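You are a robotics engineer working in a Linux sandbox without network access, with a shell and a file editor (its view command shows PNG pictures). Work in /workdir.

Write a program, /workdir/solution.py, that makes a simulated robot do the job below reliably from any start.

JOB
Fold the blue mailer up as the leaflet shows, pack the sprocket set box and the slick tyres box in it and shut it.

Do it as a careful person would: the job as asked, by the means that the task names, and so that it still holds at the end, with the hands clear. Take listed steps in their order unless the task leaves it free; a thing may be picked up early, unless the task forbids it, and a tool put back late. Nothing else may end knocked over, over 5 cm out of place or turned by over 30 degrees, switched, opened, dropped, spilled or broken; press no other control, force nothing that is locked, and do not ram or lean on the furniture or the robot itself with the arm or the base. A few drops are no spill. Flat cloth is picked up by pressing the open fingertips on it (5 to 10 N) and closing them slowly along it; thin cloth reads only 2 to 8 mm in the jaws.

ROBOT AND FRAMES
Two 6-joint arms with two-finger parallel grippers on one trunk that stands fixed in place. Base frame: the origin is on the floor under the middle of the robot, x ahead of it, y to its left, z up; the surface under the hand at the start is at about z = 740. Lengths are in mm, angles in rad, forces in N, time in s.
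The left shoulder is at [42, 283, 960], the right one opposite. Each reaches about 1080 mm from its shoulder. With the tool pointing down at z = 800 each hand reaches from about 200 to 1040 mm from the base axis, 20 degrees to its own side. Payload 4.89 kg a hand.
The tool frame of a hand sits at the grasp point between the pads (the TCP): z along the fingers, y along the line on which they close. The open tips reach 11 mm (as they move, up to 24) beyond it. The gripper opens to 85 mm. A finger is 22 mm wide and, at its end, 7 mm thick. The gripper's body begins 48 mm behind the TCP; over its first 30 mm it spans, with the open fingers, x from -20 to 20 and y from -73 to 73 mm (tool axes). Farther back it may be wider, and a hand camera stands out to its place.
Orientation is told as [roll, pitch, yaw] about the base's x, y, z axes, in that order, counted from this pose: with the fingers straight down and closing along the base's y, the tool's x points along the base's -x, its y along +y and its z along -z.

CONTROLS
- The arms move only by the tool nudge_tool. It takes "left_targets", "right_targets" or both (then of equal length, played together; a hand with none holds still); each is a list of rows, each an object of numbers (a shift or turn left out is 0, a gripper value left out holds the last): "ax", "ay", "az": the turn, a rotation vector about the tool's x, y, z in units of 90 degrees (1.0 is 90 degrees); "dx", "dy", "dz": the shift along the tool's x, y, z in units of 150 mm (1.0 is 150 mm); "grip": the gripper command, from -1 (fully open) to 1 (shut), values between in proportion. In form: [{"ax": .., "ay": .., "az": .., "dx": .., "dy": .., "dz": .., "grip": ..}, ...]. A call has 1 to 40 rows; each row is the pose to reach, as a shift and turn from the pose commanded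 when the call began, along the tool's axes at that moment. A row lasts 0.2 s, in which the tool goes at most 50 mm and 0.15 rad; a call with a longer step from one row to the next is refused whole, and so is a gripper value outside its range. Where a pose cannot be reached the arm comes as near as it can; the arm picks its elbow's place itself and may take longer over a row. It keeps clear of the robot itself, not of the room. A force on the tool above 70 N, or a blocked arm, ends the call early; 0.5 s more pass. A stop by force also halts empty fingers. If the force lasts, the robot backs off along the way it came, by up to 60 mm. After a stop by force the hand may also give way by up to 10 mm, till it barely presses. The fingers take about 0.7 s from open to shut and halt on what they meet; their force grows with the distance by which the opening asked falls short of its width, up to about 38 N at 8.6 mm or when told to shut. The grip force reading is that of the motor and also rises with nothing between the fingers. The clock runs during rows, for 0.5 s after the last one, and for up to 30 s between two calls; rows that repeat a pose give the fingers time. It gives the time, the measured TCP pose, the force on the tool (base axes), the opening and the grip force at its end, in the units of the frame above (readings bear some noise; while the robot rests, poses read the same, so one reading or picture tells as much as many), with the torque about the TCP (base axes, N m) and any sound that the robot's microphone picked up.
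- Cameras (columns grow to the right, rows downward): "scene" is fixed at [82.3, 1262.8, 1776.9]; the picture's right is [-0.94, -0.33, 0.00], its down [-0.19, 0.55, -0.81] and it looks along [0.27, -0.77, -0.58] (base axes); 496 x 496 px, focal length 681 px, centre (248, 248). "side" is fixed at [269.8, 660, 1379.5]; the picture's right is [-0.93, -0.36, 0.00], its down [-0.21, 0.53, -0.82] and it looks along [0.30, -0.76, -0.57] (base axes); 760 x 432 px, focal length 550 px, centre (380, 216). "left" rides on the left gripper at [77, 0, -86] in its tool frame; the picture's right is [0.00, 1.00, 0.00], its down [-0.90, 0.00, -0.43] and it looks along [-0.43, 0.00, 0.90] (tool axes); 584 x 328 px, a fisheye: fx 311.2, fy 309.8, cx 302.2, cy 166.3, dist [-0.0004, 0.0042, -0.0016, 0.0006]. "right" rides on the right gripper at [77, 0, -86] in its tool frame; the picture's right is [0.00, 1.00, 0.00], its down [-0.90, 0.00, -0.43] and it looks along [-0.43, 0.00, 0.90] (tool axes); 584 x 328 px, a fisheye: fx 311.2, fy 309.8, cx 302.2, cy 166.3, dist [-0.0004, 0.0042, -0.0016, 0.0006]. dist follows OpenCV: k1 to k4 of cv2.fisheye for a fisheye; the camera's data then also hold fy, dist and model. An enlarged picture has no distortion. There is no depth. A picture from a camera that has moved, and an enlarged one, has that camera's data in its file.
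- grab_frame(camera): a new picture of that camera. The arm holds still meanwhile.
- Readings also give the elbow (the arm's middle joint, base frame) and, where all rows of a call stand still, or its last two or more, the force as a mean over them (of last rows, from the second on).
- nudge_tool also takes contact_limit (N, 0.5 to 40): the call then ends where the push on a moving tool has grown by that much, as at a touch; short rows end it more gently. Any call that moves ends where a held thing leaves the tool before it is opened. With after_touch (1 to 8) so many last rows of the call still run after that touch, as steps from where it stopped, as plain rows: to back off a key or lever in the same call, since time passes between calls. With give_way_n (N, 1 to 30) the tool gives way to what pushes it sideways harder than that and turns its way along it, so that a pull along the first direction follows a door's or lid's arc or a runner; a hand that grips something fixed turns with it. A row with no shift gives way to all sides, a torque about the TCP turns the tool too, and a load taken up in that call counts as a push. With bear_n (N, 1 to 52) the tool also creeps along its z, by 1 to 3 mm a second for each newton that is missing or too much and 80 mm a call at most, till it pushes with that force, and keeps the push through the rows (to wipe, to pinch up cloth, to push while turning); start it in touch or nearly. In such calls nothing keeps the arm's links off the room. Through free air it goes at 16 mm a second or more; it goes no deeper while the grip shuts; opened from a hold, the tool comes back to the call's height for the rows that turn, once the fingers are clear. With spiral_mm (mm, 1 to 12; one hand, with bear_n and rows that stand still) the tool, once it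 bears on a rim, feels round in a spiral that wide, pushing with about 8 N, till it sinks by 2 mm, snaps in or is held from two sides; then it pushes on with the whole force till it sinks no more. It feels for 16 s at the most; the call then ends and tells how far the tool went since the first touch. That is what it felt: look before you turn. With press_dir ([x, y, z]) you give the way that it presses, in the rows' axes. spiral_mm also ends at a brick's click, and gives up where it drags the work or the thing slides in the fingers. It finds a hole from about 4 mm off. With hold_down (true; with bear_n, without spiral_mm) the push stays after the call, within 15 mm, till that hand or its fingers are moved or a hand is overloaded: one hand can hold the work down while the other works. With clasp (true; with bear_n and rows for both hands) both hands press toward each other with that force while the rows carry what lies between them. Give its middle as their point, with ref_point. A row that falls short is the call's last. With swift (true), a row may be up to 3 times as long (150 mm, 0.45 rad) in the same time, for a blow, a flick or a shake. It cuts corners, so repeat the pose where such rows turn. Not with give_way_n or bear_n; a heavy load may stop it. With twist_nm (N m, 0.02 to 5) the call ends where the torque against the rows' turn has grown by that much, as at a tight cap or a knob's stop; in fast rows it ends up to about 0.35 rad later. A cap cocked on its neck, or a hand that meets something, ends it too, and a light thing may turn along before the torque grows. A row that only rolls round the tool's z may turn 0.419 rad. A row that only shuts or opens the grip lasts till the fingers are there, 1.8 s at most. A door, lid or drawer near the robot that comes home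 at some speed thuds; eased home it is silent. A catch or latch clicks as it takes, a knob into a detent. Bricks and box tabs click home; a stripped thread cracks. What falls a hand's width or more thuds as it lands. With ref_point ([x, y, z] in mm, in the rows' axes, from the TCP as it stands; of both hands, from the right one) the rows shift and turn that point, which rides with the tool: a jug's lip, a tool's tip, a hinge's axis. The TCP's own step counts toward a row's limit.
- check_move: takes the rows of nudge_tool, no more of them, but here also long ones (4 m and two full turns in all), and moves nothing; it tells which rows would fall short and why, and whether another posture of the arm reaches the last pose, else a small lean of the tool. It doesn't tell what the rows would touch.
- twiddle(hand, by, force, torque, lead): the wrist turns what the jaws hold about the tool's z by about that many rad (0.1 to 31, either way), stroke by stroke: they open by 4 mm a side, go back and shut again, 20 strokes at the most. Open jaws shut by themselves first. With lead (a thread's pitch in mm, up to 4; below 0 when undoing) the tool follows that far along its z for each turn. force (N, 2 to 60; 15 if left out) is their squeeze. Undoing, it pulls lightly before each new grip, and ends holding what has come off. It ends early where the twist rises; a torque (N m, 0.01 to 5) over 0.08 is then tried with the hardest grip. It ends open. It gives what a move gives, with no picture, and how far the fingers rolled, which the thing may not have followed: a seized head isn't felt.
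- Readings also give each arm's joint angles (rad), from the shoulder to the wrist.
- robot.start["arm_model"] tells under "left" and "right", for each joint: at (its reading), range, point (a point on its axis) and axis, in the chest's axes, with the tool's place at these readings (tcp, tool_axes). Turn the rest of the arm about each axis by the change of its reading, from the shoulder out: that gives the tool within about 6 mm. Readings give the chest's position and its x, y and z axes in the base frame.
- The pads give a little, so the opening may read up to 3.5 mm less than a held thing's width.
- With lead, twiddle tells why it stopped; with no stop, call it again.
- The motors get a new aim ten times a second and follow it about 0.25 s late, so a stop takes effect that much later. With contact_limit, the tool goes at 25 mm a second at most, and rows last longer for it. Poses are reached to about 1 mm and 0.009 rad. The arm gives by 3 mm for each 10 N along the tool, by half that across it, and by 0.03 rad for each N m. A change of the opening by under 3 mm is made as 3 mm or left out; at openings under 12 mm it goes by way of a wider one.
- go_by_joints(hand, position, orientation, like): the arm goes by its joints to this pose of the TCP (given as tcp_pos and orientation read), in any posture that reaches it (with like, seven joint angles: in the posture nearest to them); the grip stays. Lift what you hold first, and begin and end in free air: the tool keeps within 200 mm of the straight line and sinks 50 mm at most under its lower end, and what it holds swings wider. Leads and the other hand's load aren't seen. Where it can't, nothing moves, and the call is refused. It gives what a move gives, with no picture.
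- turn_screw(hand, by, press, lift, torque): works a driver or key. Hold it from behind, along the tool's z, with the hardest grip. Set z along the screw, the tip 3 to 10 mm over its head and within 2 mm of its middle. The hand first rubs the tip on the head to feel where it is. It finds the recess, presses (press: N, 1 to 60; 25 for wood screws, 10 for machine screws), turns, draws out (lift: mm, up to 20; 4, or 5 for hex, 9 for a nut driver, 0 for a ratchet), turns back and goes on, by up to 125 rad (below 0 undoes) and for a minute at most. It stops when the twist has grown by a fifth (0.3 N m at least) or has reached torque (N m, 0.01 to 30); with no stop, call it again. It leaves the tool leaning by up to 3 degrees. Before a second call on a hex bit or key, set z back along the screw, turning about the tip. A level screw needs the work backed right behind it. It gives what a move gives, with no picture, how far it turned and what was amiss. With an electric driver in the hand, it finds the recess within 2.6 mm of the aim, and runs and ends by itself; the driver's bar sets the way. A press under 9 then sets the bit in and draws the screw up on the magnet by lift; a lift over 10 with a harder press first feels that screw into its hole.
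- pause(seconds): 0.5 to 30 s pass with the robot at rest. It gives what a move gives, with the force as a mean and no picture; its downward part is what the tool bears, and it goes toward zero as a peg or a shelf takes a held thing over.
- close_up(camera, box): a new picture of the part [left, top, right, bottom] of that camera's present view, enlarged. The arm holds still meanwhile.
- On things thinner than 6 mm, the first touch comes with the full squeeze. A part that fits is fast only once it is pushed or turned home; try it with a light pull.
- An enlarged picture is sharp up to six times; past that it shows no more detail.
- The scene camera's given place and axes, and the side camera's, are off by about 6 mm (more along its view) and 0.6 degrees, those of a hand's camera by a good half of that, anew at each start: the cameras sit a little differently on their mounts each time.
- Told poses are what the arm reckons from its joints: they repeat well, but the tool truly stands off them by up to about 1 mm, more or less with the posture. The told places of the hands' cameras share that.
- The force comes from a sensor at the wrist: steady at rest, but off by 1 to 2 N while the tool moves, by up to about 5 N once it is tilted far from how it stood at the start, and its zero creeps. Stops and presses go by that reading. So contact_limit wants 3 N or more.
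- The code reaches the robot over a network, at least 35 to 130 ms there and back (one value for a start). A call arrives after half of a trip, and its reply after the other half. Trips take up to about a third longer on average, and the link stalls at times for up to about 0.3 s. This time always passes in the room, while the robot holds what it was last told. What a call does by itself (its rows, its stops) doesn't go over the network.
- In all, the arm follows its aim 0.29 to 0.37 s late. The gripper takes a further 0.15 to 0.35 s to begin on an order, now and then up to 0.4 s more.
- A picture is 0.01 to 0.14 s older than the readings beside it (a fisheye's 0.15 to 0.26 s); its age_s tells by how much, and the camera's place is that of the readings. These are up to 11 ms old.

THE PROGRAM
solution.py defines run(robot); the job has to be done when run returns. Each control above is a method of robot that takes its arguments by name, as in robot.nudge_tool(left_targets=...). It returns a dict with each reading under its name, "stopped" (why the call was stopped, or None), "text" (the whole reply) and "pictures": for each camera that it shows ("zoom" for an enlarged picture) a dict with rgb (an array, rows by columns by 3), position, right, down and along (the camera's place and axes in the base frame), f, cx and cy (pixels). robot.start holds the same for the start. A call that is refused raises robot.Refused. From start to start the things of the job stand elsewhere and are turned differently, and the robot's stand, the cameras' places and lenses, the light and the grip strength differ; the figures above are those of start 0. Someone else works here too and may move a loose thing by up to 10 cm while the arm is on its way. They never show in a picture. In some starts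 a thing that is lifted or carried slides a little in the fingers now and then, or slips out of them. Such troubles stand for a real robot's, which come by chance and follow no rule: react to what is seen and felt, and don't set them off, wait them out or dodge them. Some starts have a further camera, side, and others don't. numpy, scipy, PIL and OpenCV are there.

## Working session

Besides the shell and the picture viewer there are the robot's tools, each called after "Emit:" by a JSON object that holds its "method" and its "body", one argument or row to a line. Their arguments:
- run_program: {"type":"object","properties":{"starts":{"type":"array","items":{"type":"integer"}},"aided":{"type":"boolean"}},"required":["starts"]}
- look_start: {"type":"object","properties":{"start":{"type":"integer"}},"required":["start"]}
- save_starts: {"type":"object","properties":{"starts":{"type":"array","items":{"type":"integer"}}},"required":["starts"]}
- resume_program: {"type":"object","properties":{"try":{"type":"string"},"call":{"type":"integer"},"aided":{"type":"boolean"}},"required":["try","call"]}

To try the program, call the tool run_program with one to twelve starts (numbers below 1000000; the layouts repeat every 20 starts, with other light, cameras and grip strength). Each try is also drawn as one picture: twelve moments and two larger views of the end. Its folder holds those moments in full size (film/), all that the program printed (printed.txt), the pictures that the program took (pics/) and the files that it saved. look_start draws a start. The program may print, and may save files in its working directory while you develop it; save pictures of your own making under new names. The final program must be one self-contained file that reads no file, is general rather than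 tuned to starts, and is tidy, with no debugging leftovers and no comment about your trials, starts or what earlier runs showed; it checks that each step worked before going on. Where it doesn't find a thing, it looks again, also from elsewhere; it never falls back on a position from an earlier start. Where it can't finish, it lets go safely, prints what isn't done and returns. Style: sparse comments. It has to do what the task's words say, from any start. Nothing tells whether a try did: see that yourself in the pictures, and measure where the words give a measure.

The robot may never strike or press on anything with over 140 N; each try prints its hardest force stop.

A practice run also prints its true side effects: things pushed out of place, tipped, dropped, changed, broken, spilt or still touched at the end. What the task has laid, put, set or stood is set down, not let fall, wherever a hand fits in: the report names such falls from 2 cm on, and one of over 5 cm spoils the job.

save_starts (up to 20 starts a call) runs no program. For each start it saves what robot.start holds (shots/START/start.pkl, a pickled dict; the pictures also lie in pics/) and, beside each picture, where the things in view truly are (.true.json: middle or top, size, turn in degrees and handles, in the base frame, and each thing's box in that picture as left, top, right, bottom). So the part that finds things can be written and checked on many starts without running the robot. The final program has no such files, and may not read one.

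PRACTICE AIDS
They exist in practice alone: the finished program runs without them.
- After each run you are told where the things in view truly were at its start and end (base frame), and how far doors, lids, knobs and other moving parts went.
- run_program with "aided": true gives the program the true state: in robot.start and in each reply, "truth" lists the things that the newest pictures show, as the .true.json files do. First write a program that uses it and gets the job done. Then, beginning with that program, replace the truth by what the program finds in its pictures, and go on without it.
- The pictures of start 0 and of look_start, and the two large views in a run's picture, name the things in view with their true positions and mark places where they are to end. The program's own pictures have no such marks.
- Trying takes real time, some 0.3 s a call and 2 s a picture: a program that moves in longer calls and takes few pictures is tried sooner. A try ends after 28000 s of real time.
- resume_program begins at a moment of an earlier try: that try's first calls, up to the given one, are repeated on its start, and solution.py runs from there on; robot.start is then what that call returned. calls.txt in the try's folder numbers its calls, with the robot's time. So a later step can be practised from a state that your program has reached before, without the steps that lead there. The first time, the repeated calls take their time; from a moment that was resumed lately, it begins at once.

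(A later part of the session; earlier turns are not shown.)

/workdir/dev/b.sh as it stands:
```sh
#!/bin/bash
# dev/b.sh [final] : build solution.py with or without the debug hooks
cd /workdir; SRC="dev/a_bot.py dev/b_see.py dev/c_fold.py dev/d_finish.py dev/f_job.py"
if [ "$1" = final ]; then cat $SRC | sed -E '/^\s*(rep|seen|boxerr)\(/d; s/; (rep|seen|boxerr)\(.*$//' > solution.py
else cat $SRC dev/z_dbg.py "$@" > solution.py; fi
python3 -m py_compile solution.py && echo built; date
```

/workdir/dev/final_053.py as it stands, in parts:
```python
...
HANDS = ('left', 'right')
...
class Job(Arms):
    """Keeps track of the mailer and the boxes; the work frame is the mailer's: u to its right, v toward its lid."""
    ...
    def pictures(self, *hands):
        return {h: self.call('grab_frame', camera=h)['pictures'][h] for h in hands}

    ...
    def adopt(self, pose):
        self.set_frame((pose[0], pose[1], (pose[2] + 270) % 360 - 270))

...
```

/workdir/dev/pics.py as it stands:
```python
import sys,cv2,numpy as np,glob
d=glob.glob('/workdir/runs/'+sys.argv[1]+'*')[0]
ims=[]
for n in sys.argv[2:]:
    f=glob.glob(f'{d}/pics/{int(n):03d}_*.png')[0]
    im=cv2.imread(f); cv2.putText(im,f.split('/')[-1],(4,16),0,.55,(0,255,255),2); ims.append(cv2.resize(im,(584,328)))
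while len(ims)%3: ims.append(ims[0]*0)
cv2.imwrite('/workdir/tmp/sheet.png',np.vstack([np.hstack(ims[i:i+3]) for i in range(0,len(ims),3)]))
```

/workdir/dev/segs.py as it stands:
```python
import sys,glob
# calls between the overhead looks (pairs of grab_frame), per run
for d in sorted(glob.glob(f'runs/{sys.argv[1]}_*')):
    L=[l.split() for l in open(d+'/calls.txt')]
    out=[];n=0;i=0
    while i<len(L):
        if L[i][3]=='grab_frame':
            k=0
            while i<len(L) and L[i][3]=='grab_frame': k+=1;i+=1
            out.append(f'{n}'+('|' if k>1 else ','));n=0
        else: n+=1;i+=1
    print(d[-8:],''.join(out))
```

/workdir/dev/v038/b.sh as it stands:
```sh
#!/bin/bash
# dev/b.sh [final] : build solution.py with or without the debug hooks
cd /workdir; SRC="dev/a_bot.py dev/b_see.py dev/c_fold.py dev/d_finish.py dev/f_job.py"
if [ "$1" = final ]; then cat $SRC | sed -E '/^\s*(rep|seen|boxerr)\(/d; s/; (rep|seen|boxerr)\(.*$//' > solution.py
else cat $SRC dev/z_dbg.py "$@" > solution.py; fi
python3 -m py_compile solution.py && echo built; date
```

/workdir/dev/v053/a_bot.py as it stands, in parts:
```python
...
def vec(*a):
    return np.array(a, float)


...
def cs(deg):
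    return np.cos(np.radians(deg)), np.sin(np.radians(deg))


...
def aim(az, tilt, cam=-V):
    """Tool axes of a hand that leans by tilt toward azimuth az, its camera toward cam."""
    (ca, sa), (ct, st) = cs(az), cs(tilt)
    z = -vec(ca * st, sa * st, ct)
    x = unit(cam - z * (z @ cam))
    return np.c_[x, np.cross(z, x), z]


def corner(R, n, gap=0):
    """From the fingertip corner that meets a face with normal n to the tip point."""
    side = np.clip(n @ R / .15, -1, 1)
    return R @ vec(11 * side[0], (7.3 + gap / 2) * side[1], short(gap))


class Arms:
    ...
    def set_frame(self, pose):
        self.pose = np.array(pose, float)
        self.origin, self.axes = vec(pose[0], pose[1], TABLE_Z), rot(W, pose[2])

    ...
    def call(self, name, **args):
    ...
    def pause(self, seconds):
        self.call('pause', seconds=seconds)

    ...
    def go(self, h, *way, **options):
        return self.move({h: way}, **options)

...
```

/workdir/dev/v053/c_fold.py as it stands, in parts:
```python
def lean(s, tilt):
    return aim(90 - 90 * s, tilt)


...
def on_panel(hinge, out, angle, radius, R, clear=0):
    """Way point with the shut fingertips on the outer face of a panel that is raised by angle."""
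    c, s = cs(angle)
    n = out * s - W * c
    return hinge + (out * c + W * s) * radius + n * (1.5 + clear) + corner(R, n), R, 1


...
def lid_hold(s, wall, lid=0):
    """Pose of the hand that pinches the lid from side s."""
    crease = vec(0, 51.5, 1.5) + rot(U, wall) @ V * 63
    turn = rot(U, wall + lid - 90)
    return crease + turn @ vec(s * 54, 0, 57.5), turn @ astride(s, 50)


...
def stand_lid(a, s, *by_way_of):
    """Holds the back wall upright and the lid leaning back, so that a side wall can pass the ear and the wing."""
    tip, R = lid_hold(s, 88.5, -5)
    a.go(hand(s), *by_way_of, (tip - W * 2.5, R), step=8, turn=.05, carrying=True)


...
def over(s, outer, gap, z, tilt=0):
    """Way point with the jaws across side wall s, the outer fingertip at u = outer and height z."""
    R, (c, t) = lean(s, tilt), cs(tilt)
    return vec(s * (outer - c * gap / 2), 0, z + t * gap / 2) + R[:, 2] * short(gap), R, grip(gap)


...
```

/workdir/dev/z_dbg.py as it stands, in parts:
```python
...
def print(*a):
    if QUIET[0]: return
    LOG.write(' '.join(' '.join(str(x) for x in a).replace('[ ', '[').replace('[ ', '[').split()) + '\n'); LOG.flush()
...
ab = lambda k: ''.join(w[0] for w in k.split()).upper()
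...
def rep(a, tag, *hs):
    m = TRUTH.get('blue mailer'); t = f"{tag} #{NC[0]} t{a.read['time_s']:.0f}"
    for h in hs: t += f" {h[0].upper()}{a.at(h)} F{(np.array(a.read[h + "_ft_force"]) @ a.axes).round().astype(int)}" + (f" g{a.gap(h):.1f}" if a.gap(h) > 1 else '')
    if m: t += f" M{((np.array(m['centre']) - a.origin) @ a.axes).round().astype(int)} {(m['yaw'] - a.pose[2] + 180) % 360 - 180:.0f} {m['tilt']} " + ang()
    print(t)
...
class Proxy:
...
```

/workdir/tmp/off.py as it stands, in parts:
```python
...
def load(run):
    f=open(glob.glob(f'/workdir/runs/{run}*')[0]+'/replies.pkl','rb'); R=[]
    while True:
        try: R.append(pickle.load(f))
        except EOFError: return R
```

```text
truly, at the end (base frame, mm): blue mailer middle [554.0, -56.0, 741.0], turned -90.0 degrees; sprocket set box middle [564.0, -92.0, 752.0], turned 1.0 degrees; blue mailer inside top [558.0, -56.0, 743.0], turned -90.0 degrees; slick tyres box middle [561.0, -23.0, 752.0], turned 1.0 degrees; blue mailer left wall top middle [555.0, 24.0, 804.0], turned to 93.8 degrees (shut 90.0, open 0.0); blue mailer right wall top middle [554.0, -136.0, 804.0], turned to 94.0 degrees (shut 90.0, open 0.0); blue mailer right back ear middle [582.0, -136.0, 771.0], turned to 89.5 degrees (shut 90.0, open 0.0); blue mailer left back ear middle [583.0, 24.0, 771.0], turned to 89.5 degrees (shut 90.0, open 0.0); blue mailer right outer wall middle [554.0, -139.0, 773.0], turned to 89.6 degrees (shut 90.0, open 0.0); blue mailer left outer wall middle [555.0, 28.0, 773.0], turned to 89.6 degrees (shut 90.0, open 0.0); blue mailer left lid wing middle [556.0, 15.0, 779.0], turned to 91.9 degrees (shut 90.0, open 0.0); blue mailer right lid wing middle [555.0, -127.0, 779.0], turned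 to 92.8 degrees (shut 90.0, open 0.0); blue mailer right inner wall middle [554.0, -132.0, 773.0], turned to 85.3 degrees (shut 90.0, open 0.0); blue mailer left inner wall middle [555.0, 20.0, 773.0], turned to 85.5 degrees (shut 90.0, open 0.0); blue mailer left front ear middle [525.0, 24.0, 772.0], turned to 89.4 degrees (shut 90.0, open 0.0); blue mailer right front ear middle [525.0, -136.0, 772.0], turned to 89.7 degrees (shut 90.0, open 0.0)
truly, parts that move: blue mailer left lid wing turns from 90 (shut) to 0 (open) degrees: 0 at the start, -0.2 to 158.8 on the way, 91.9 at the end; blue mailer left back ear turns from 90 (shut) to 0 (open) degrees: 0 at the start, -20.5 to 155.7 on the way, 89.5 at the end; blue mailer right inner wall turns from 90 (shut) to 0 (open) degrees: -0 at the start, -0 to 109 on the way, 85.3 at the end; blue mailer right front ear turns from 90 (shut) to 0 (open) degrees: -0 at the start, -44.3 to 158.9 on the way, 89.7 at the end; blue mailer right wall top turns from 90 (shut) to 0 (open) degrees: -0 at the start, -1.6 to 97.6 on the way, 94 at the end; blue mailer left inner wall turns from 90 (shut) to 0 (open) degrees: -0 at the start, -0 to 108.8 on the way, 85.5 at the end; blue mailer left wall top turns from 90 (shut) to 0 (open) degrees: -0 at the start, -0 to 98.5 on the way, 93.8 at the end; blue mailer right outer wall turns from 90 (shut) to 0 (open) degrees: -0 at the start, -0.1 to 90.5 on the way, 89.6 at the end
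The mailer is folded, packed and shut.

start 121131: the program ran to its end; ended at 569 s after 263 calls; force stops 0; side effects: none; picture: runs/053_start121131/film.png
truly, at the start (base frame, mm): blue mailer middle [461.0, 38.0, 741.0], turned 175.0 degrees; sprocket set box middle [449.0, 312.0, 749.0], turned -26.0 degrees; blue mailer inside top [461.0, 34.0, 743.0], turned 175.0 degrees; slick tyres box middle [523.0, -304.0, 749.0], turned 178.0 degrees; blue mailer tuck flap middle [438.0, -203.0, 741.0], turned to -0.0 degrees (shut 90.0, open 0.0); blue mailer left lid wing middle [540.0, -135.0, 741.0], turned to 0.0 degrees (shut 90.0, open 0.0); blue mailer lid middle [445.0, -126.0, 741.0], turned to -0.0 degrees (shut 90.0, open 0.0); blue mailer left back ear middle [555.0, -53.0, 741.0], turned to 0.0 degrees (shut 90.0, open 0.0); blue mailer back wall middle [453.0, -45.0, 741.0], turned to -0.0 degrees (shut 90.0, open 0.0); blue mailer right lid wing middle [351.0, -117.0, 741.0], turned to 0.0 degrees (shut 90.0, open 0.0); blue mailer left front ear middle [571.0, 109.0, 741.0], turned to -0.0 degrees (shut 90.0, open 0.0); blue mailer right back ear middle [351.0, -34.0, 741.0], turned to 0.0 degrees (shut 90.0, open 0.0); blue mailer left outer wall middle [576.0, 27.0, 741.0], turned to -0.0 degrees (shut 90.0, open 0.0); blue mailer left wall top middle [610.0, 24.0, 741.0], turned to -0.0 degrees (shut 90.0, open 0.0); mailer leaflet middle [840.0, -20.0, 873.0], turned -90.0 degrees; blue mailer left inner wall middle [644.0, 20.0, 741.0], turned to -0.0 degrees (shut 90.0, open 0.0)
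truly, at the end (base frame, mm): blue mailer middle [418.0, -18.0, 741.0], turned -91.0 degrees; sprocket set box middle [428.0, -53.0, 752.0], turned 0.0 degrees; blue mailer inside top [422.0, -18.0, 743.0], turned -91.0 degrees; slick tyres box middle [426.0, 17.0, 752.0], turned -179.0 degrees; blue mailer right wall top middle [417.0, -99.0, 804.0], turned to 93.4 degrees (shut 90.0, open 0.0); blue mailer left wall top middle [419.0, 62.0, 804.0], turned to 93.9 degrees (shut 90.0, open 0.0); blue mailer right back ear middle [445.0, -99.0, 771.0], turned to 89.5 degrees (shut 90.0, open 0.0); blue mailer right outer wall middle [417.0, -102.0, 773.0], turned to 89.6 degrees (shut 90.0, open 0.0); blue mailer right lid wing middle [419.0, -88.0, 779.0], turned to 94.9 degrees (shut 90.0, open 0.0); blue mailer left back ear middle [448.0, 61.0, 771.0], turned to 89.6 degrees (shut 90.0, open 0.0); blue mailer left outer wall middle [419.0, 65.0, 773.0], turned to 89.6 degrees (shut 90.0, open 0.0); blue mailer left lid wing middle [421.0, 52.0, 779.0], turned to 93.8 degrees (shut 90.0, open 0.0); blue mailer right inner wall middle [417.0, -95.0, 773.0], turned to 86.0 degrees (shut 90.0, open 0.0); blue mailer left inner wall middle [419.0, 58.0, 773.0], turned to 85.4 degrees (shut 90.0, open 0.0); blue mailer right front ear middle [388.0, -98.0, 772.0], turned to 89.4 degrees (shut 90.0, open 0.0); blue mailer left front ear middle [390.0, 62.0, 772.0], turned to 89.6 degrees (shut 90.0, open 0.0)
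truly, parts that move: blue mailer tuck flap turns from 90 (shut) to 0 (open) degrees: -0 at the start, -0 to 123.3 on the way, 88.2 at the end; blue mailer left lid wing turns from 90 (shut) to 0 (open) degrees: 0 at the start, 0 to 161.9 on the way, 93.8 at the end; blue mailer lid turns from 90 (shut) to 0 (open) degrees: -0 at the start, -5.4 to 91.5 on the way, 91.4 at the end; blue mailer left back ear turns from 90 (shut) to 0 (open) degrees: 0 at the start, -20.3 to 160.8 on the way, 89.6 at the end; blue mailer back wall turns from 90 (shut) to 0 (open) degrees: -0 at the start, -0 to 145.3 on the way, 89.4 at the end; blue mailer right lid wing turns from 90 (shut) to 0 (open) degrees: 0 at the start, -0.3 to 164 on the way, 94.9 at the end; blue mailer left front ear turns from 90 (shut) to 0 (open) degrees: -0 at the start, -42 to 155.7 on the way, 89.6 at the end; blue mailer right back ear turns from 90 (shut) to 0 (open) degrees: 0 at the start, -20.3 to 155.1 on the way, 89.5 at the end
Packing the slick tyres box: the right hand does not hold the slick tyres box as it should
The mailer is folded, packed and shut.
```

```bash
cd /workdir; python3 dev/segs.py 053 | grep -E "0868|0989|0000|0121"; ls runs/053_start120868/pics | grep png | tr '\n' ' '; echo; awk '{printf "%s:%s%s ", $1,$2,substr($4,1,1)}' runs/053_start120868/calls.txt | cut -c900-2300
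```

```text
rt120000 1|1|1|2|15|1,9|1,29|1,15|1,15|1,23|1,23|3,4,6|3,4,6|1,15|1,11|1,13|
rt120121 1|1|2|15|2|15|1,9|1,29|1,15|1,15|1,23|1,23|3,4,6|3,4,6|1,15|1,11|1,13|
rt120868 1|1|1|2|15|1,9|1,29|1,15|1,15|1,35|1,26|1,19|1,19|1,17|
rt120989 1|1|1|2|15|1,9|1,29|1,15|1,15|1,23|1,23|1,23|3,4,6|3,6|3,4,6|1,15|1,10|1,13|
000_left.png 000_right.png 000_scene.png 000_side.png 002_left.png 003_right.png 005_left.png 006_right.png 009_left.png 010_right.png 014_left.png 015_right.png 037_left.png 038_right.png 041_right.png 054_left.png 055_right.png 058_right.png 097_left.png 098_right.png 101_right.png 121_left.png 122_right.png 124_left.png 143_left.png 144_right.png 147_left.png 188_left.png 189_right.png 191_left.png 221_left.png 222_right.png 224_left.png 246_left.png 247_right.png 249_left.png 270_left.png 271_right.png 274_left.png 293_left.png 294_right.png 
 98:216.3n 99:217.8n 100:219.3n 101:221.8n 102:222.8n 103:225.7n 104:234.2n 105:236.5n 106:238.8n 107:247.3n 108:249.8n 109:251.2n 110:253.5n 111:257.6n 112:259.5n 113:259.6g 114:259.7g 115:264.7n 116:264.8g 117:266.7n 118:268.8n 119:271.1n 120:272.0n 121:275.4n 122:277.4n 123:279.3n 124:284.0n 125:285.9n 126:288.6n 127:291.6n 128:295.7n 129:298.6n 130:300.7n 131:302.6n 132:304.8n 133:305.7n 134:306.8n 135:309.7n 136:311.8n 137:316.5n 138:318.7n 139:320.2n 140:321.7n 141:323.2n 142:330.5n 143:332.6n 144:333.5n 145:334.6n 146:337.5n 147:339.8n 148:341.6n 149:343.9n 150:345.4n 151:348.9n 152:349.0g 153:349.1g 154:354.0n 155:354.1g 156:355.9n 157:357.6n 158:359.7n 159:360.6n 160:361.9n 161:364.0n 162:368.0n 163:368.9n 164:372.8n 165:374.9n 166:376.5n 167:378.0n 168:379.5n 169:382.8n 170:385.0n 171:385.9n 172:387.1n 173:390.0n 174:392.1n 175:396.9n 176:398.4n 177:401.4n 178:402.6n 179:404.9n 180:407.4n 181:411.0n 182:411.1g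 183:411.2g 184:416.0n 185:416.0g 186:417.9n 187:419.8n 188:421.9n 189:422.8n 190:426.1n 191:428.0n 192:429.9n 193:434.7n 194:436.6n 195:439.3n 196:442.2n 197:444.3n 198:445.4n 199:447.5n 200:450.2n 201:451.7n 202:453.8n 203:456.4n 204:459.9n 205:459.9g 206:460.1g 207:467.2n 208:467.2g 209:469.1n 210:471.2n 211:473.4n 212:474.3n 213:477.6n 214:479.5n 215:481.4n 216:486.1n 217:488.1n 218:490.8n 219:493.7n 220:495.9n 221:497.1n 222:499.3n 223:502.0n 224:503.4n 225:5
```

```bash
cd /workdir && python3 dev/pics.py 053_start120868 97 98 121 122 143 144 147 188 189
```

```text
(no output)
```

View /workdir/tmp/sheet.png

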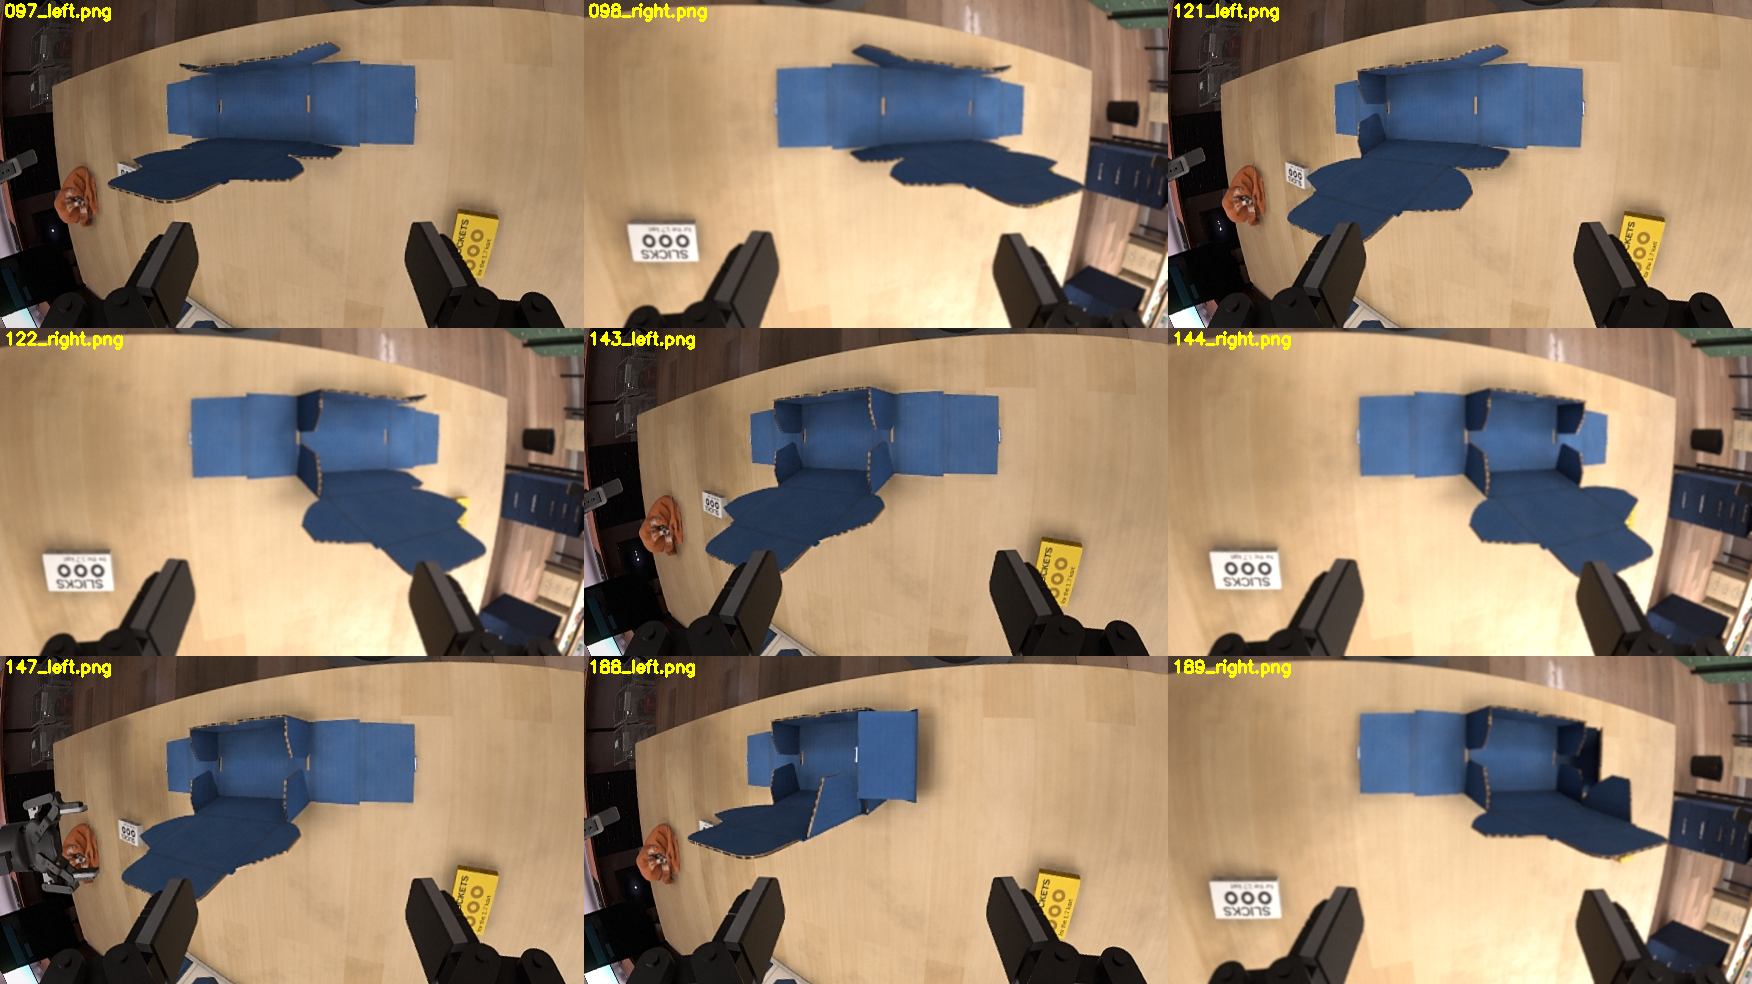

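```bash
cd /workdir && cat > dev/e10.py <<'E'
def run(robot):
    a = Job(Proxy(robot)); a.pictures(*HANDS)
    m = TRUTH['blue mailer']; a.adopt((*m['centre'][:2], m['yaw'])); print('frame', a.pose)
    rep(a, 'start', *HANDS); print({ab(k): t['now'] for k, t in TRUTH.items() if 'now' in t})
    print(robot.start['text'][:700])
E
dev/b.sh dev/e10.py
python3 - <<'E'
import json,numpy as np,cv2
G={}; exec(open('/workdir/dev/final_053.py').read(),G)
for n in ('037_left','054_left','097_left','121_left','143_left','188_left'):
    d=json.load(open(f'/workdir/runs/053_start120868/pics/{n}.json')); print(n,d['position'])
E
```

```text
built
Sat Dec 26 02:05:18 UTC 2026
037_left [535.3, 188.5, 1110.0]
054_left [510.6, 265.1, 1109.4]
097_left [513.1, 263.0, 1110.0]
121_left [511.9, 264.6, 1109.1]
143_left [513.1, 264.8, 1109.5]
188_left [513.0, 265.5, 1106.0]
```

Emit:
{"method": "resume_program", "body": {
  "try": "053_start120868",
  "call": 122,
  "aided": true
}}

```text
start 120868: the program ran to its end; ended at 278 s after 2 calls; force stops 0; side effects: spares mailer lid is still touched; spares mailer right dust is still touched; picture: runs/054_start120868/film.png
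truly, at the start (base frame, mm): blue mailer middle [533.0, -76.0, 741.0], turned -116.0 degrees; sprocket set box middle [668.0, 300.0, 749.0], turned 177.0 degrees; blue mailer inside top [537.0, -78.0, 743.0], turned -116.0 degrees; slick tyres box middle [655.0, -363.0, 749.0], turned -95.0 degrees; blue mailer right inner wall middle [454.0, -242.0, 741.0], turned to -0.0 degrees (shut 90.0, open 0.0); blue mailer right back ear middle [562.0, -204.0, 741.0], turned to 0.0 degrees (shut 90.0, open 0.0); blue mailer right wall top middle [468.0, -211.0, 741.0], turned to -0.0 degrees (shut 90.0, open 0.0); blue mailer left inner wall middle [612.0, 90.0, 741.0], turned to -0.0 degrees (shut 90.0, open 0.0); blue mailer right lid wing middle [640.0, -233.0, 741.0], turned to 0.0 degrees (shut 90.0, open 0.0); blue mailer left front ear middle [504.0, 52.0, 741.0], turned to -0.0 degrees (shut 90.0, open 0.0); blue mailer left wall top middle [598.0, 59.0, 741.0], turned to -0.0 degrees (shut 90.0, open 0.0); blue mailer right outer wall middle [483.0, -180.0, 741.0], turned to -0.0 degrees (shut 90.0, open 0.0); blue mailer left outer wall middle [583.0, 28.0, 741.0], turned to -0.0 degrees (shut 90.0, open 0.0); blue mailer back wall middle [608.0, -112.0, 741.0], turned to -0.0 degrees (shut 90.0, open 0.0); blue mailer left back ear middle [651.0, -19.0, 741.0], turned to 0.0 degrees (shut 90.0, open 0.0); blue mailer right front ear middle [415.0, -133.0, 741.0], turned to -0.0 degrees (shut 90.0, open 0.0)
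truly, at the end (base frame, mm): blue mailer middle [514.0, 0.0, 768.0], turned -90.0 degrees; sprocket set box middle [668.0, 300.0, 749.0], turned 177.0 degrees; blue mailer inside top [518.0, 0.0, 769.0], turned -90.0 degrees; slick tyres box middle [655.0, -363.0, 749.0], turned -95.0 degrees; blue mailer right lid wing middle [572.0, -110.0, 870.0], turned to 0.2 degrees (shut 90.0, open 0.0); blue mailer left inner wall middle [513.0, 182.0, 794.0], turned to 0.5 degrees (shut 90.0, open 0.0); blue mailer left wall top middle [513.0, 149.0, 789.0], turned to -0.5 degrees (shut 90.0, open 0.0); blue mailer lid middle [572.0, -16.0, 883.0], turned to 0.8 degrees (shut 90.0, open 0.0); blue mailer tuck flap middle [575.0, -27.0, 960.0], turned to 0.5 degrees (shut 90.0, open 0.0); blue mailer left outer wall middle [513.0, 114.0, 784.0], turned to 0.1 degrees (shut 90.0, open 0.0); blue mailer right back ear middle [545.0, -85.0, 791.0], turned to 87.0 degrees (shut 90.0, open 0.0); blue mailer back wall middle [567.0, -4.0, 803.0], turned to 82.2 degrees (shut 90.0, open 0.0); blue mailer right front ear middle [482.0, -83.0, 785.0], turned to 90.4 degrees (shut 90.0, open 0.0); blue mailer left front ear middle [481.0, 75.0, 807.0], turned to 91.3 degrees (shut 90.0, open 0.0); blue mailer left back ear middle [544.0, 73.0, 814.0], turned to 93.5 degrees (shut 90.0, open 0.0); blue mailer right outer wall middle [514.0, -114.0, 753.0], turned to 2.4 degrees (shut 90.0, open 0.0)
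truly, parts that move: blue mailer right inner wall turns from 90 (shut) to 0 (open) degrees: -0 at the start, -0 to -0 on the way, -0 at the end; blue mailer right back ear turns from 90 (shut) to 0 (open) degrees: 0 at the start, -20.3 to 151.2 on the way, 87 at the end; blue mailer right wall top turns from 90 (shut) to 0 (open) degrees: -0 at the start, -0 to 0.9 on the way, 0.9 at the end; blue mailer left inner wall turns from 90 (shut) to 0 (open) degrees: -0 at the start, -0 to 1.6 on the way, 0.5 at the end; blue mailer right lid wing turns from 90 (shut) to 0 (open) degrees: 0 at the start, 0 to 0.6 on the way, 0.2 at the end; blue mailer left front ear turns from 90 (shut) to 0 (open) degrees: -0 at the start, -43.3 to 158.2 on the way, 91.3 at the end; blue mailer left wall top turns from 90 (shut) to 0 (open) degrees: -0 at the start, -1.4 to -0 on the way, -0.5 at the end; blue mailer right outer wall turns from 90 (shut) to 0 (open) degrees: -0 at the start, -0 to 3.1 on the way, 2.4 at the end
```

```bash
cd /workdir && cat runs/054_start120868/log.txt | cut -c1-600; grep -h -A12 "^tip " runs/052_start{13,2}/log.txt | head -26 | cut -c1-175; grep -B2 -A26 "== Rolling" runs/052_start13/log.txt | head -9 | cut -c1-175
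```

```text
frame [514. 0. -90.]
start #2 t277 L[-197.2 -0.7 13.7] F[3 1 -2] R[71.2 58.4 143.6] F[0 0 -1] g2.9 M[0 0 28] 0 9 BW82 LFE91 LBE94 RFE90 RBE87 ROW2
{'RLW': 0.2, 'LIW': 0.5, 'LWT': -0.5, 'L': 0.8, 'TF': 0.5, 'LOW': 0.1, 'RBE': 87.0, 'BW': 82.2, 'RFE': 90.4, 'LFE': 91.3, 'LBE': 93.5, 'ROW': 2.4}
time_s: 277.4 left_tcp_pos: [515.0, 216.8, 767.5] left_orientation: [0.218, 0.941, 1.75] left_ft_force: [0.7, -2.6, -1.9] left_torque: [-0.03, 0.03, -0.15] left_finger_gap: 0.0 left_finger_force: 22.0 left_joint angles: [-0.274, 0.564, 0.0, 2.222, 2.318, 0.702, 1.143] left_elbow: [279.9, 474.9, 1319.0] right_tcp_pos: [573.3, -91.5, 896.3] right_orientation: [-0.095, 1.009, -1.639] right_ft_force: [-0.4, 0.4, -1.2] right_torque: [0.12, 0.01, -0.12] right_finger_gap: 2.9 right_finger_force: 22.0 right_joint angles: [-0.019, 0.438, 0.0, 2.046, 2.384, 0.562, 1.511] right_elbow: [241.0, -416.9, 134
tip #121 t277 L[-71.8 57.4 143.8] F[1 0 1] g2.9 M[-3 -1 27] -0 9 BW82 LOW2
down #123 t281 L[-53.9 60.7 122.9] F[1 2 10] g2.9 R[196.5 0.4 13.2] F[2 -1 0] M[-1 -1 2] -0 0 BW86 L-2 ROW11 RWT6 RIW5
a92 #124 t285 L[-54. 60.4 122.9] F[1 2 10] g3.2 R[88.4 0.6 108.2] F[1 -1 -1] M[-1 -2 2] -0 0 ROW89
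r45 #126 t290 R[82.5 0.4 92.7] F[2 -1 0] g60.5 M[-2 -2 2] -0 0 ROW90 RWT34 RIW14
r90 #127 t293 R[66.1 0.1 60.6] F[1 -2 1] g60.5 M[-2 -2 2] -0 0 RWT81 RIW11
down #128 t297 R[63. 0.5 27.8] F[-1 -1 1] g45.6 M[-2 -2 2] -0 0 RBE89 ROW89 RWT98 RIW37
g14 #129 t300 R[76.6 0.9 22.6] F[-7 0 1] g16.8 M[0 -2 1] 1 0 RFE89 RWT78 RIW92
squeeze #130 t302 R[79.6 0.5 22.9] F[-2 0 2] g9.1 M[0 -2 1] -0 0 RWT69 RIW111
open #131 t304 R[79.6 0.3 23. ] F[0 -1 -1] g26.4 M[-1 -3 2] -0 0 RIW109
touch2.4 #134 t309 M[-1 -3 1] -0 0
seat #135 t312 R[77.8 0.6 67.7] F[2 -6 22] M[-1 -2 1] -0 0
down #137 t318 R[64.3 -1.5 26.1] F[-1 -2 -1] g46.1 M[-1 -3 1] -0 0
g14 #138 t321 R[79.6 -1.8 20.7] F[-1 -2 -1] g14.7 M[-1 -3 2] -0 0
--
tip #157 t357 R[72.6 58.9 142.9] F[1 0 0] g2.9 M[3 1 32] -0 8
down #159 t360 L[-195.9 0.5 14.1] F[0 1 1] R[54. 61.5 121.3] F[3 1 6] g2.9 M[1 0 3] -0 1 L-3 LOW10 LWT6 LIW5
a92 #160 t365 L[-88.3 0.4 108.5] F[-1 0 0] R[53.9 61. 121.3] F[2 0 6] g2.9 M[1 0 3] -0 1 LBE89 LOW89
r45 #162 t370 L[-82.2 0.1 93.5] F[-2 -1 2] g60.5 M[1 0 3] -0 2 LOW90 LWT35 LIW14
r90 #163 t373 L[-66. 0.2 61.1] F[0 0 3] g60.5 M[1 0 2] -0 1 LWT80 LIW11
down #164 t377 L[-62.8 -0.1 28.7] F[1 0 3] g46.1 M[1 0 2] -0 0 L-5 LFE90 LOW88 LWT98 LIW35
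g14 #165 t380 L[-76. 1.1 23.4] F[6 0 3] g18.9 M[0 1 1] -0 0 LWT83 LIW85
squeeze #166 t382 L[-79.6 0.6 24.1] F[2 0 6] g9.6 M[0 0 1] -0 0 LOW90 LWT71 LIW109
open #167 t385 L[-79.5 0.5 24.2] F[1 0 1] g25.9 M[1 0 2] -0 0 LWT78 LIW102
! 170 ['heard: click']
touch0.3 #170 t389 M[1 0 2] -0 0 LWT85 LIW94
seat #171 t392 L[-77.1 0.3 64.9] F[0 -5 21] M[1 1 2] -0 0 LWT95 LIW85
slick tyres box[0.86, 0.2, 0.9, 0.3] #114 t261 M[-1 -1 2] -0 0
box [511.4 -393.6 0. ] err[2.4 -1.6 -1. ]
== Rolling the right side wall #114 t261 M[-1 -1 2] -0 0
see 0 93866 0.03 [432.8 -9.3 -90. ] err[1.8 0.7 0. ] FW89/88 BW70/71 L2/0 TF-2/0
astride #117 t268 L[-54.2 90.3 122.3] F[0 1 2] g84.8 M[-1 -1 2] -0 0
lid #119 t272 L[-53.8 57.5 122.9] F[1 1 3] g2.9 M[-1 -2 2] -0 0 BW85
tip #121 t277 L[-71.8 57.4 143.8] F[1 0 1] g2.9 M[-3 -1 27] -0 9 BW82 LOW2
down #123 t281 L[-53.9 60.7 122.9] F[1 2 10] g2.9 R[196.5 0.4 13.2] F[2 -1 0] M[-1 -1 2] -0 0 BW86 L-2 ROW11 RWT6 RIW5
a92 #124 t285 L[-54. 60.4 122.9] F[1 2 10] g3.2 R[88.4 0.6 108.2] F[1 -1 -1] M[-1 -2 2] -0 0 ROW89
```

```bash
cd /workdir && cat > dev/e10.py <<'E'
def run(robot):
    a = Job(Proxy(robot)); a.set_frame((513.3, 0.6, -89.7)); s = -1; h, hold, out = 'left', 'right', s * U
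    a.grip = {'left': 1., 'right': 1.}
    def show(tag):
        a.call('grab_frame', camera='side'); a.call('grab_frame', camera='scene'); rep(a, tag, *HANDS); t = TRUTH.get('left lid wing'); print('   wing', t and t['now'], t and t.get('centre', t.get('middle')))
    show('start'); a.call('close_up', camera='side', box=[200, 40, 560, 300])
    def at(angle, tilt, spin):
        c, t = cs(spin)
        return on_panel(vec(s * 83.2, 0, 1.5), out, angle, 108, aim(90 - s * 85, tilt, -V * t - out * c))
    tip, R = lid_hold(1, 87)
    stand_lid(a, -s, (tip - W * 2.5, R)); show('down')
    for p in (at(18, 55, 0), at(32, 55, 0), at(45, 48, 0), at(60, 36, 25), at(75, 22, 60), at(92, 8, 90)):
        a.go(h, p, step=16); show('a')
    a.go(h, over(s, 94, 0, 112), over(s, 150, 60, 112), step=8); show('r0')
    a.go(h, over(s, 130, 60, 112), over(s, 112, 60, 98), step=10, dwell=1); show('r45')
E
dev/b.sh dev/e10.py
```

```text
built
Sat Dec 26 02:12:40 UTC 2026
```

Emit:
{"method": "resume_program", "body": {
  "try": "053_start120868",
  "call": 122,
  "aided": true
}}

```text
start 120868: the program ran to its end; ended at 294 s after 30 calls; force stops 0; side effects: spares mailer lid is still touched; spares mailer right dust is still touched; spares mailer left inner is still touched; picture: runs/055_start120868/film.png
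truly, at the start (base frame, mm): blue mailer middle [533.0, -76.0, 741.0], turned -116.0 degrees; sprocket set box middle [668.0, 300.0, 749.0], turned 177.0 degrees; blue mailer inside top [537.0, -78.0, 743.0], turned -116.0 degrees; slick tyres box middle [655.0, -363.0, 749.0], turned -95.0 degrees; blue mailer right inner wall middle [454.0, -242.0, 741.0], turned to -0.0 degrees (shut 90.0, open 0.0); blue mailer right back ear middle [562.0, -204.0, 741.0], turned to 0.0 degrees (shut 90.0, open 0.0); blue mailer right wall top middle [468.0, -211.0, 741.0], turned to -0.0 degrees (shut 90.0, open 0.0); blue mailer left inner wall middle [612.0, 90.0, 741.0], turned to -0.0 degrees (shut 90.0, open 0.0); blue mailer right lid wing middle [640.0, -233.0, 741.0], turned to 0.0 degrees (shut 90.0, open 0.0); blue mailer left front ear middle [504.0, 52.0, 741.0], turned to -0.0 degrees (shut 90.0, open 0.0); blue mailer left wall top middle [598.0, 59.0, 741.0], turned to -0.0 degrees (shut 90.0, open 0.0); blue mailer right outer wall middle [483.0, -180.0, 741.0], turned to -0.0 degrees (shut 90.0, open 0.0); blue mailer left outer wall middle [583.0, 28.0, 741.0], turned to -0.0 degrees (shut 90.0, open 0.0); blue mailer back wall middle [608.0, -112.0, 741.0], turned to -0.0 degrees (shut 90.0, open 0.0); blue mailer left back ear middle [651.0, -19.0, 741.0], turned to 0.0 degrees (shut 90.0, open 0.0); blue mailer right front ear middle [415.0, -133.0, 741.0], turned to -0.0 degrees (shut 90.0, open 0.0)
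truly, at the end (base frame, mm): blue mailer middle [501.0, 1.0, 742.0], turned -89.0 degrees; sprocket set box middle [668.0, 300.0, 749.0], turned 177.0 degrees; blue mailer inside top [505.0, 1.0, 743.0], turned -89.0 degrees; slick tyres box middle [655.0, -363.0, 749.0], turned -95.0 degrees; blue mailer right lid wing middle [572.0, -94.0, 853.0], turned to 0.9 degrees (shut 90.0, open 0.0); blue mailer left inner wall middle [500.0, 59.0, 834.0], turned to 13.4 degrees (shut 90.0, open 0.0); blue mailer left wall top middle [500.0, 82.0, 809.0], turned to 28.0 degrees (shut 90.0, open 0.0); blue mailer left lid wing middle [558.0, 54.0, 855.0], turned to 146.1 degrees (shut 90.0, open 0.0); blue mailer lid middle [571.0, 1.0, 853.0], turned to 5.3 degrees (shut 90.0, open 0.0); blue mailer left back ear middle [535.0, 80.0, 776.0], turned to 93.4 degrees (shut 90.0, open 0.0); blue mailer left outer wall middle [500.0, 84.0, 774.0], turned to 90.4 degrees (shut 90.0, open 0.0); blue mailer tuck flap middle [580.0, 1.0, 930.0], turned to 0.5 degrees (shut 90.0, open 0.0); blue mailer left front ear middle [470.0, 80.0, 773.0], turned to 91.3 degrees (shut 90.0, open 0.0); blue mailer right back ear middle [538.0, -80.0, 776.0], turned to 86.9 degrees (shut 90.0, open 0.0); blue mailer back wall middle [559.0, 2.0, 773.0], turned to 78.1 degrees (shut 90.0, open 0.0); blue mailer front wall middle [448.0, 0.0, 773.0], turned to 87.9 degrees (shut 90.0, open 0.0)
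truly, parts that move: blue mailer right inner wall turns from 90 (shut) to 0 (open) degrees: -0 at the start, -0 to -0 on the way, -0 at the end; blue mailer right back ear turns from 90 (shut) to 0 (open) degrees: 0 at the start, 0 to 87 on the way, 86.9 at the end; blue mailer right wall top turns from 90 (shut) to 0 (open) degrees: -0 at the start, -0 to -0 on the way, -0 at the end; blue mailer left inner wall turns from 90 (shut) to 0 (open) degrees: -0 at the start, -0 to 13.4 on the way, 13.4 at the end; blue mailer right lid wing turns from 90 (shut) to 0 (open) degrees: 0 at the start, 0 to 1.3 on the way, 0.9 at the end; blue mailer left front ear turns from 90 (shut) to 0 (open) degrees: -0 at the start, -0 to 91.3 on the way, 91.3 at the end; blue mailer left wall top turns from 90 (shut) to 0 (open) degrees: -0 at the start, -0.5 to 28 on the way, 28 at the end; blue mailer right outer wall turns from 90 (shut) to 0 (open) degrees: -0 at the start, -0 to 2.4 on the way, 1 at the end
```

```bash
cd /workdir && cp dev/final_053.py solution.py; cat runs/055_start120868/log.txt | cut -c1-200; ls runs/055_start120868/pics | grep png | tr '\n' ' '
```

```text
start #2 t277 L[-196.6 1. 13.7] F[3 1 -2] R[72.1 58.7 143.6] F[0 0 -1] g2.9 M[1 1 28] -0 9 BW82 LFE91 LBE94 RFE90 RBE87 ROW2
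wing None None
down #6 t280 L[-196.7 0.9 13.7] F[2 1 -2] R[53.8 60.3 122.3] F[0 1 7] g3.2 M[-1 -1 2] -0 0 BW86 L-2 LOW11 LWT6 LIW5
wing None None
a #9 t281 L[-192.6 4.4 24.7] F[2 0 -2] R[53.9 60.4 122.4] F[0 1 7] g2.9 M[-1 -1 3] -0 1 LOW14 LWT8 LIW7 LLW18
wing 18.5 [565.0, 95.0, 856.0]
a #12 t282 L[-181.5 3.9 47.8] F[2 0 -3] R[54. 60.3 122.4] F[0 1 7] g3.2 M[-1 -2 3] -0 1 LOW25
wing 18.5 [565.0, 95.0, 856.0]
a #15 t283 L[-168.2 2.3 69.3] F[1 0 -2] R[53.9 60.1 122.4] F[0 1 7] g3.2 M[-1 -2 2] 1 1 LOW39
wing 18.5 [564.0, 95.0, 856.0]
a #18 t285 L[-149.3 -0.9 87.4] F[1 1 -1] R[53.9 60. 122.3] F[0 0 7] g3.2 M[0 -2 2] 1 0 LOW55
wing 18.5 [563.0, 95.0, 856.0]
a #21 t287 L[-128.4 4.3 100.6] F[-17 -5 -4] R[59.7 62.4 121.9] F[17 6 5] g3.2 M[3 -5 3] -0 1 BW81 L2 LOW63 LLW25
wing 24.8 [564.0, 89.0, 858.0]
a #24 t289 L[-88.9 -0.3 109.6] F[-1 1 0] R[54.4 59.6 121.2] F[3 0 5] g3.2 M[1 -13 2] 1 1 BW78 L5 LOW89 LWT4 LIW4 LLW89
wing 88.7 [546.0, 73.0, 857.0]
r0 #27 t291 L[-120.6 -0.3 108.3] F[-1 1 1] g60.5 R[54.3 59.8 121. ] F[2 0 6] g3.2 M[0 -12 2] 1 0 LIW5 LLW91
wing 90.6 [547.0, 72.0, 857.0]
r45 #30 t294 L[-82.3 -0.2 95.1] F[-2 2 3] g62.1 R[54. 59.8 121. ] F[1 1 6] g2.9 M[0 -12 2] 1 0 FW88 LWT28 LIW13 LLW146
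wing 146.1 [558.0, 54.0, 855.0]
156_side.png 157_scene.png 158_zoom.png 160_side.png 161_scene.png 163_side.png 164_scene.png 166_side.png 167_scene.png 169_side.png 170_scene.png 172_side.png 173_scene.png 175_side.png 176_scene.png 178_side.png 179_scene.png 181_side.png 182_scene.png 184_side.png 185_scene.png 
```

```bash
cd /workdir; cat > dev/e10.py <<'E'
def run(robot):
    a = Job(Proxy(robot)); a.set_frame((513.3, 0.6, -89.7)); s = -1; h = 'left'
    a.grip = {'left': 1., 'right': 1.}
    def show(tag):
        a.call('grab_frame', camera='scene'); a.call('grab_frame', camera='side'); a.call('grab_frame', camera='left'); rep(a, tag, 'left')
    show('start'); print(TRUTH.get('left lid wing'), TRUTH.get('back wall'))
    k, wall = 1, TRUTH['back wall']['now'] if 'back wall' in TRUTH else 70
    R, z = lean(s, 53), 21
    cw, sw = cs(wall)
    inward = vec(0, -k * sw, cw)
    def at(angle):
        c, t = cs(angle)
        n = s * U * t - inward * c
        p = vec(s * 80, k * (51.5 + z * cw), 0) + (s * U * c + inward * t) * 34 + n * 1.5 + corner(R, n)
        clear_of_wing = k > 0 > angle
        return (vec(s * 117 if clear_of_wing else p[0], p[1], z),)
    v = at(-50)[0][1]
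    for n, p in enumerate([(vec(s * 165, v, 70), R, 1), (vec(s * 140, v, z + 4),), at(-50)]):
        a.go(h, p, step=35); show(f'in{n}')
    a.call('close_up', camera='side', box=[260, 100, 500, 280])
    for d in (-25, 0, 25, 50, 75, 100, 125, 145, 160):
        a.go(h, at(d), step=12); show(f'e{d}')
    a.pause(4)
    for n, p in enumerate([at(130), at(100), at(75), (vec(s * 112, k * 12, z + 2),), (vec(s * 165, k * 12, 50),), (vec(s * 220, 0, 110),)]):
        a.go(h, p, step=25); show(f'out{n}')
E
dev/b.sh dev/e10.py; awk '{printf "%s:%s%s ", $1,$2,substr($4,1,1)}' runs/053_start120868/calls.txt | cut -c640-1080
```

```text
built
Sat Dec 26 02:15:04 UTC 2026
 72:154.4n 73:155.5n 74:159.0n 75:159.1g 76:159.2g 77:164.3n 78:164.4g 79:166.1n 80:167.6n 81:169.1n 82:171.6n 83:172.5n 84:175.4n 85:184.0n 86:186.3n 87:188.6n 88:196.9n 89:199.4n 90:200.7n 91:202.8n 92:207.0n 93:208.9n 94:209.0g 95:209.1g 96:214.5n 97:214.6g 98:216.3n 99:217.8n 100:219.3n 101:221.8n 102:222.8n 103:225.7n 104:234.2n 105:236.5n 106:238.8n 107:247.3n 108:249.8n 109:251.2n 110:253.5n 111:257.6n 112:259.5n 113:259.6g 114:25
```

Emit:
{"method": "resume_program", "body": {
  "try": "053_start120868",
  "call": 105,
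  "aided": true
}}

```text
start 120868: the program ran to its end; ended at 267 s after 77 calls; force stops 0; side effects: spares mailer is still touched; spares mailer front is still touched; picture: runs/056_start120868/film.png
truly, at the start (base frame, mm): blue mailer middle [533.0, -76.0, 741.0], turned -116.0 degrees; sprocket set box middle [668.0, 300.0, 749.0], turned 177.0 degrees; blue mailer inside top [537.0, -78.0, 743.0], turned -116.0 degrees; slick tyres box middle [655.0, -363.0, 749.0], turned -95.0 degrees; blue mailer right inner wall middle [454.0, -242.0, 741.0], turned to -0.0 degrees (shut 90.0, open 0.0); blue mailer right back ear middle [562.0, -204.0, 741.0], turned to 0.0 degrees (shut 90.0, open 0.0); blue mailer right wall top middle [468.0, -211.0, 741.0], turned to -0.0 degrees (shut 90.0, open 0.0); blue mailer left inner wall middle [612.0, 90.0, 741.0], turned to -0.0 degrees (shut 90.0, open 0.0); blue mailer right lid wing middle [640.0, -233.0, 741.0], turned to 0.0 degrees (shut 90.0, open 0.0); blue mailer left front ear middle [504.0, 52.0, 741.0], turned to -0.0 degrees (shut 90.0, open 0.0); blue mailer left wall top middle [598.0, 59.0, 741.0], turned to -0.0 degrees (shut 90.0, open 0.0); blue mailer right outer wall middle [483.0, -180.0, 741.0], turned to -0.0 degrees (shut 90.0, open 0.0); blue mailer left outer wall middle [583.0, 28.0, 741.0], turned to -0.0 degrees (shut 90.0, open 0.0); blue mailer back wall middle [608.0, -112.0, 741.0], turned to -0.0 degrees (shut 90.0, open 0.0); blue mailer left back ear middle [651.0, -19.0, 741.0], turned to 0.0 degrees (shut 90.0, open 0.0); blue mailer right front ear middle [415.0, -133.0, 741.0], turned to -0.0 degrees (shut 90.0, open 0.0)
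truly, at the end (base frame, mm): blue mailer middle [514.0, 2.0, 741.0], turned -90.0 degrees; sprocket set box middle [668.0, 300.0, 749.0], turned 177.0 degrees; blue mailer inside top [518.0, 2.0, 743.0], turned -90.0 degrees; slick tyres box middle [655.0, -363.0, 749.0], turned -95.0 degrees; blue mailer front wall middle [462.0, 2.0, 773.0], turned to 89.8 degrees (shut 90.0, open 0.0); blue mailer right front ear middle [485.0, -78.0, 772.0], turned to 90.5 degrees (shut 90.0, open 0.0); blue mailer right outer wall middle [514.0, -113.0, 742.0], turned to 0.6 degrees (shut 90.0, open 0.0); blue mailer right back ear middle [554.0, -79.0, 777.0], turned to 87.0 degrees (shut 90.0, open 0.0); blue mailer left front ear middle [485.0, 82.0, 772.0], turned to 91.4 degrees (shut 90.0, open 0.0); blue mailer back wall middle [576.0, 2.0, 771.0], turned to 71.0 degrees (shut 90.0, open 0.0); blue mailer right wall top middle [515.0, -148.0, 742.0], turned to -0.0 degrees (shut 90.0, open 0.0); blue mailer left inner wall middle [513.0, 186.0, 742.0], turned to 0.5 degrees (shut 90.0, open 0.0); blue mailer left back ear middle [554.0, 81.0, 777.0], turned to 93.8 degrees (shut 90.0, open 0.0); blue mailer left wall top middle [514.0, 152.0, 742.0], turned to -0.5 degrees (shut 90.0, open 0.0); blue mailer left outer wall middle [514.0, 117.0, 742.0], turned to 0.1 degrees (shut 90.0, open 0.0); blue mailer lid middle [602.0, 3.0, 848.0], turned to -0.1 degrees (shut 90.0, open 0.0)
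truly, parts that move: blue mailer right inner wall turns from 90 (shut) to 0 (open) degrees: -0 at the start, -0 to -0 on the way, -0 at the end; blue mailer right back ear turns from 90 (shut) to 0 (open) degrees: 0 at the start, -20.3 to 151.2 on the way, 87 at the end; blue mailer right wall top turns from 90 (shut) to 0 (open) degrees: -0 at the start, -0 to -0 on the way, -0 at the end; blue mailer left inner wall turns from 90 (shut) to 0 (open) degrees: -0 at the start, -0 to 1.6 on the way, 0.5 at the end; blue mailer right lid wing turns from 90 (shut) to 0 (open) degrees: 0 at the start, 0 to 0.6 on the way, 0.5 at the end; blue mailer left front ear turns from 90 (shut) to 0 (open) degrees: -0 at the start, -43.3 to 158.2 on the way, 91.4 at the end; blue mailer left wall top turns from 90 (shut) to 0 (open) degrees: -0 at the start, -1.4 to -0 on the way, -0.5 at the end; blue mailer right outer wall turns from 90 (shut) to 0 (open) degrees: -0 at the start, -0 to 3.1 on the way, 0.6 at the end
```

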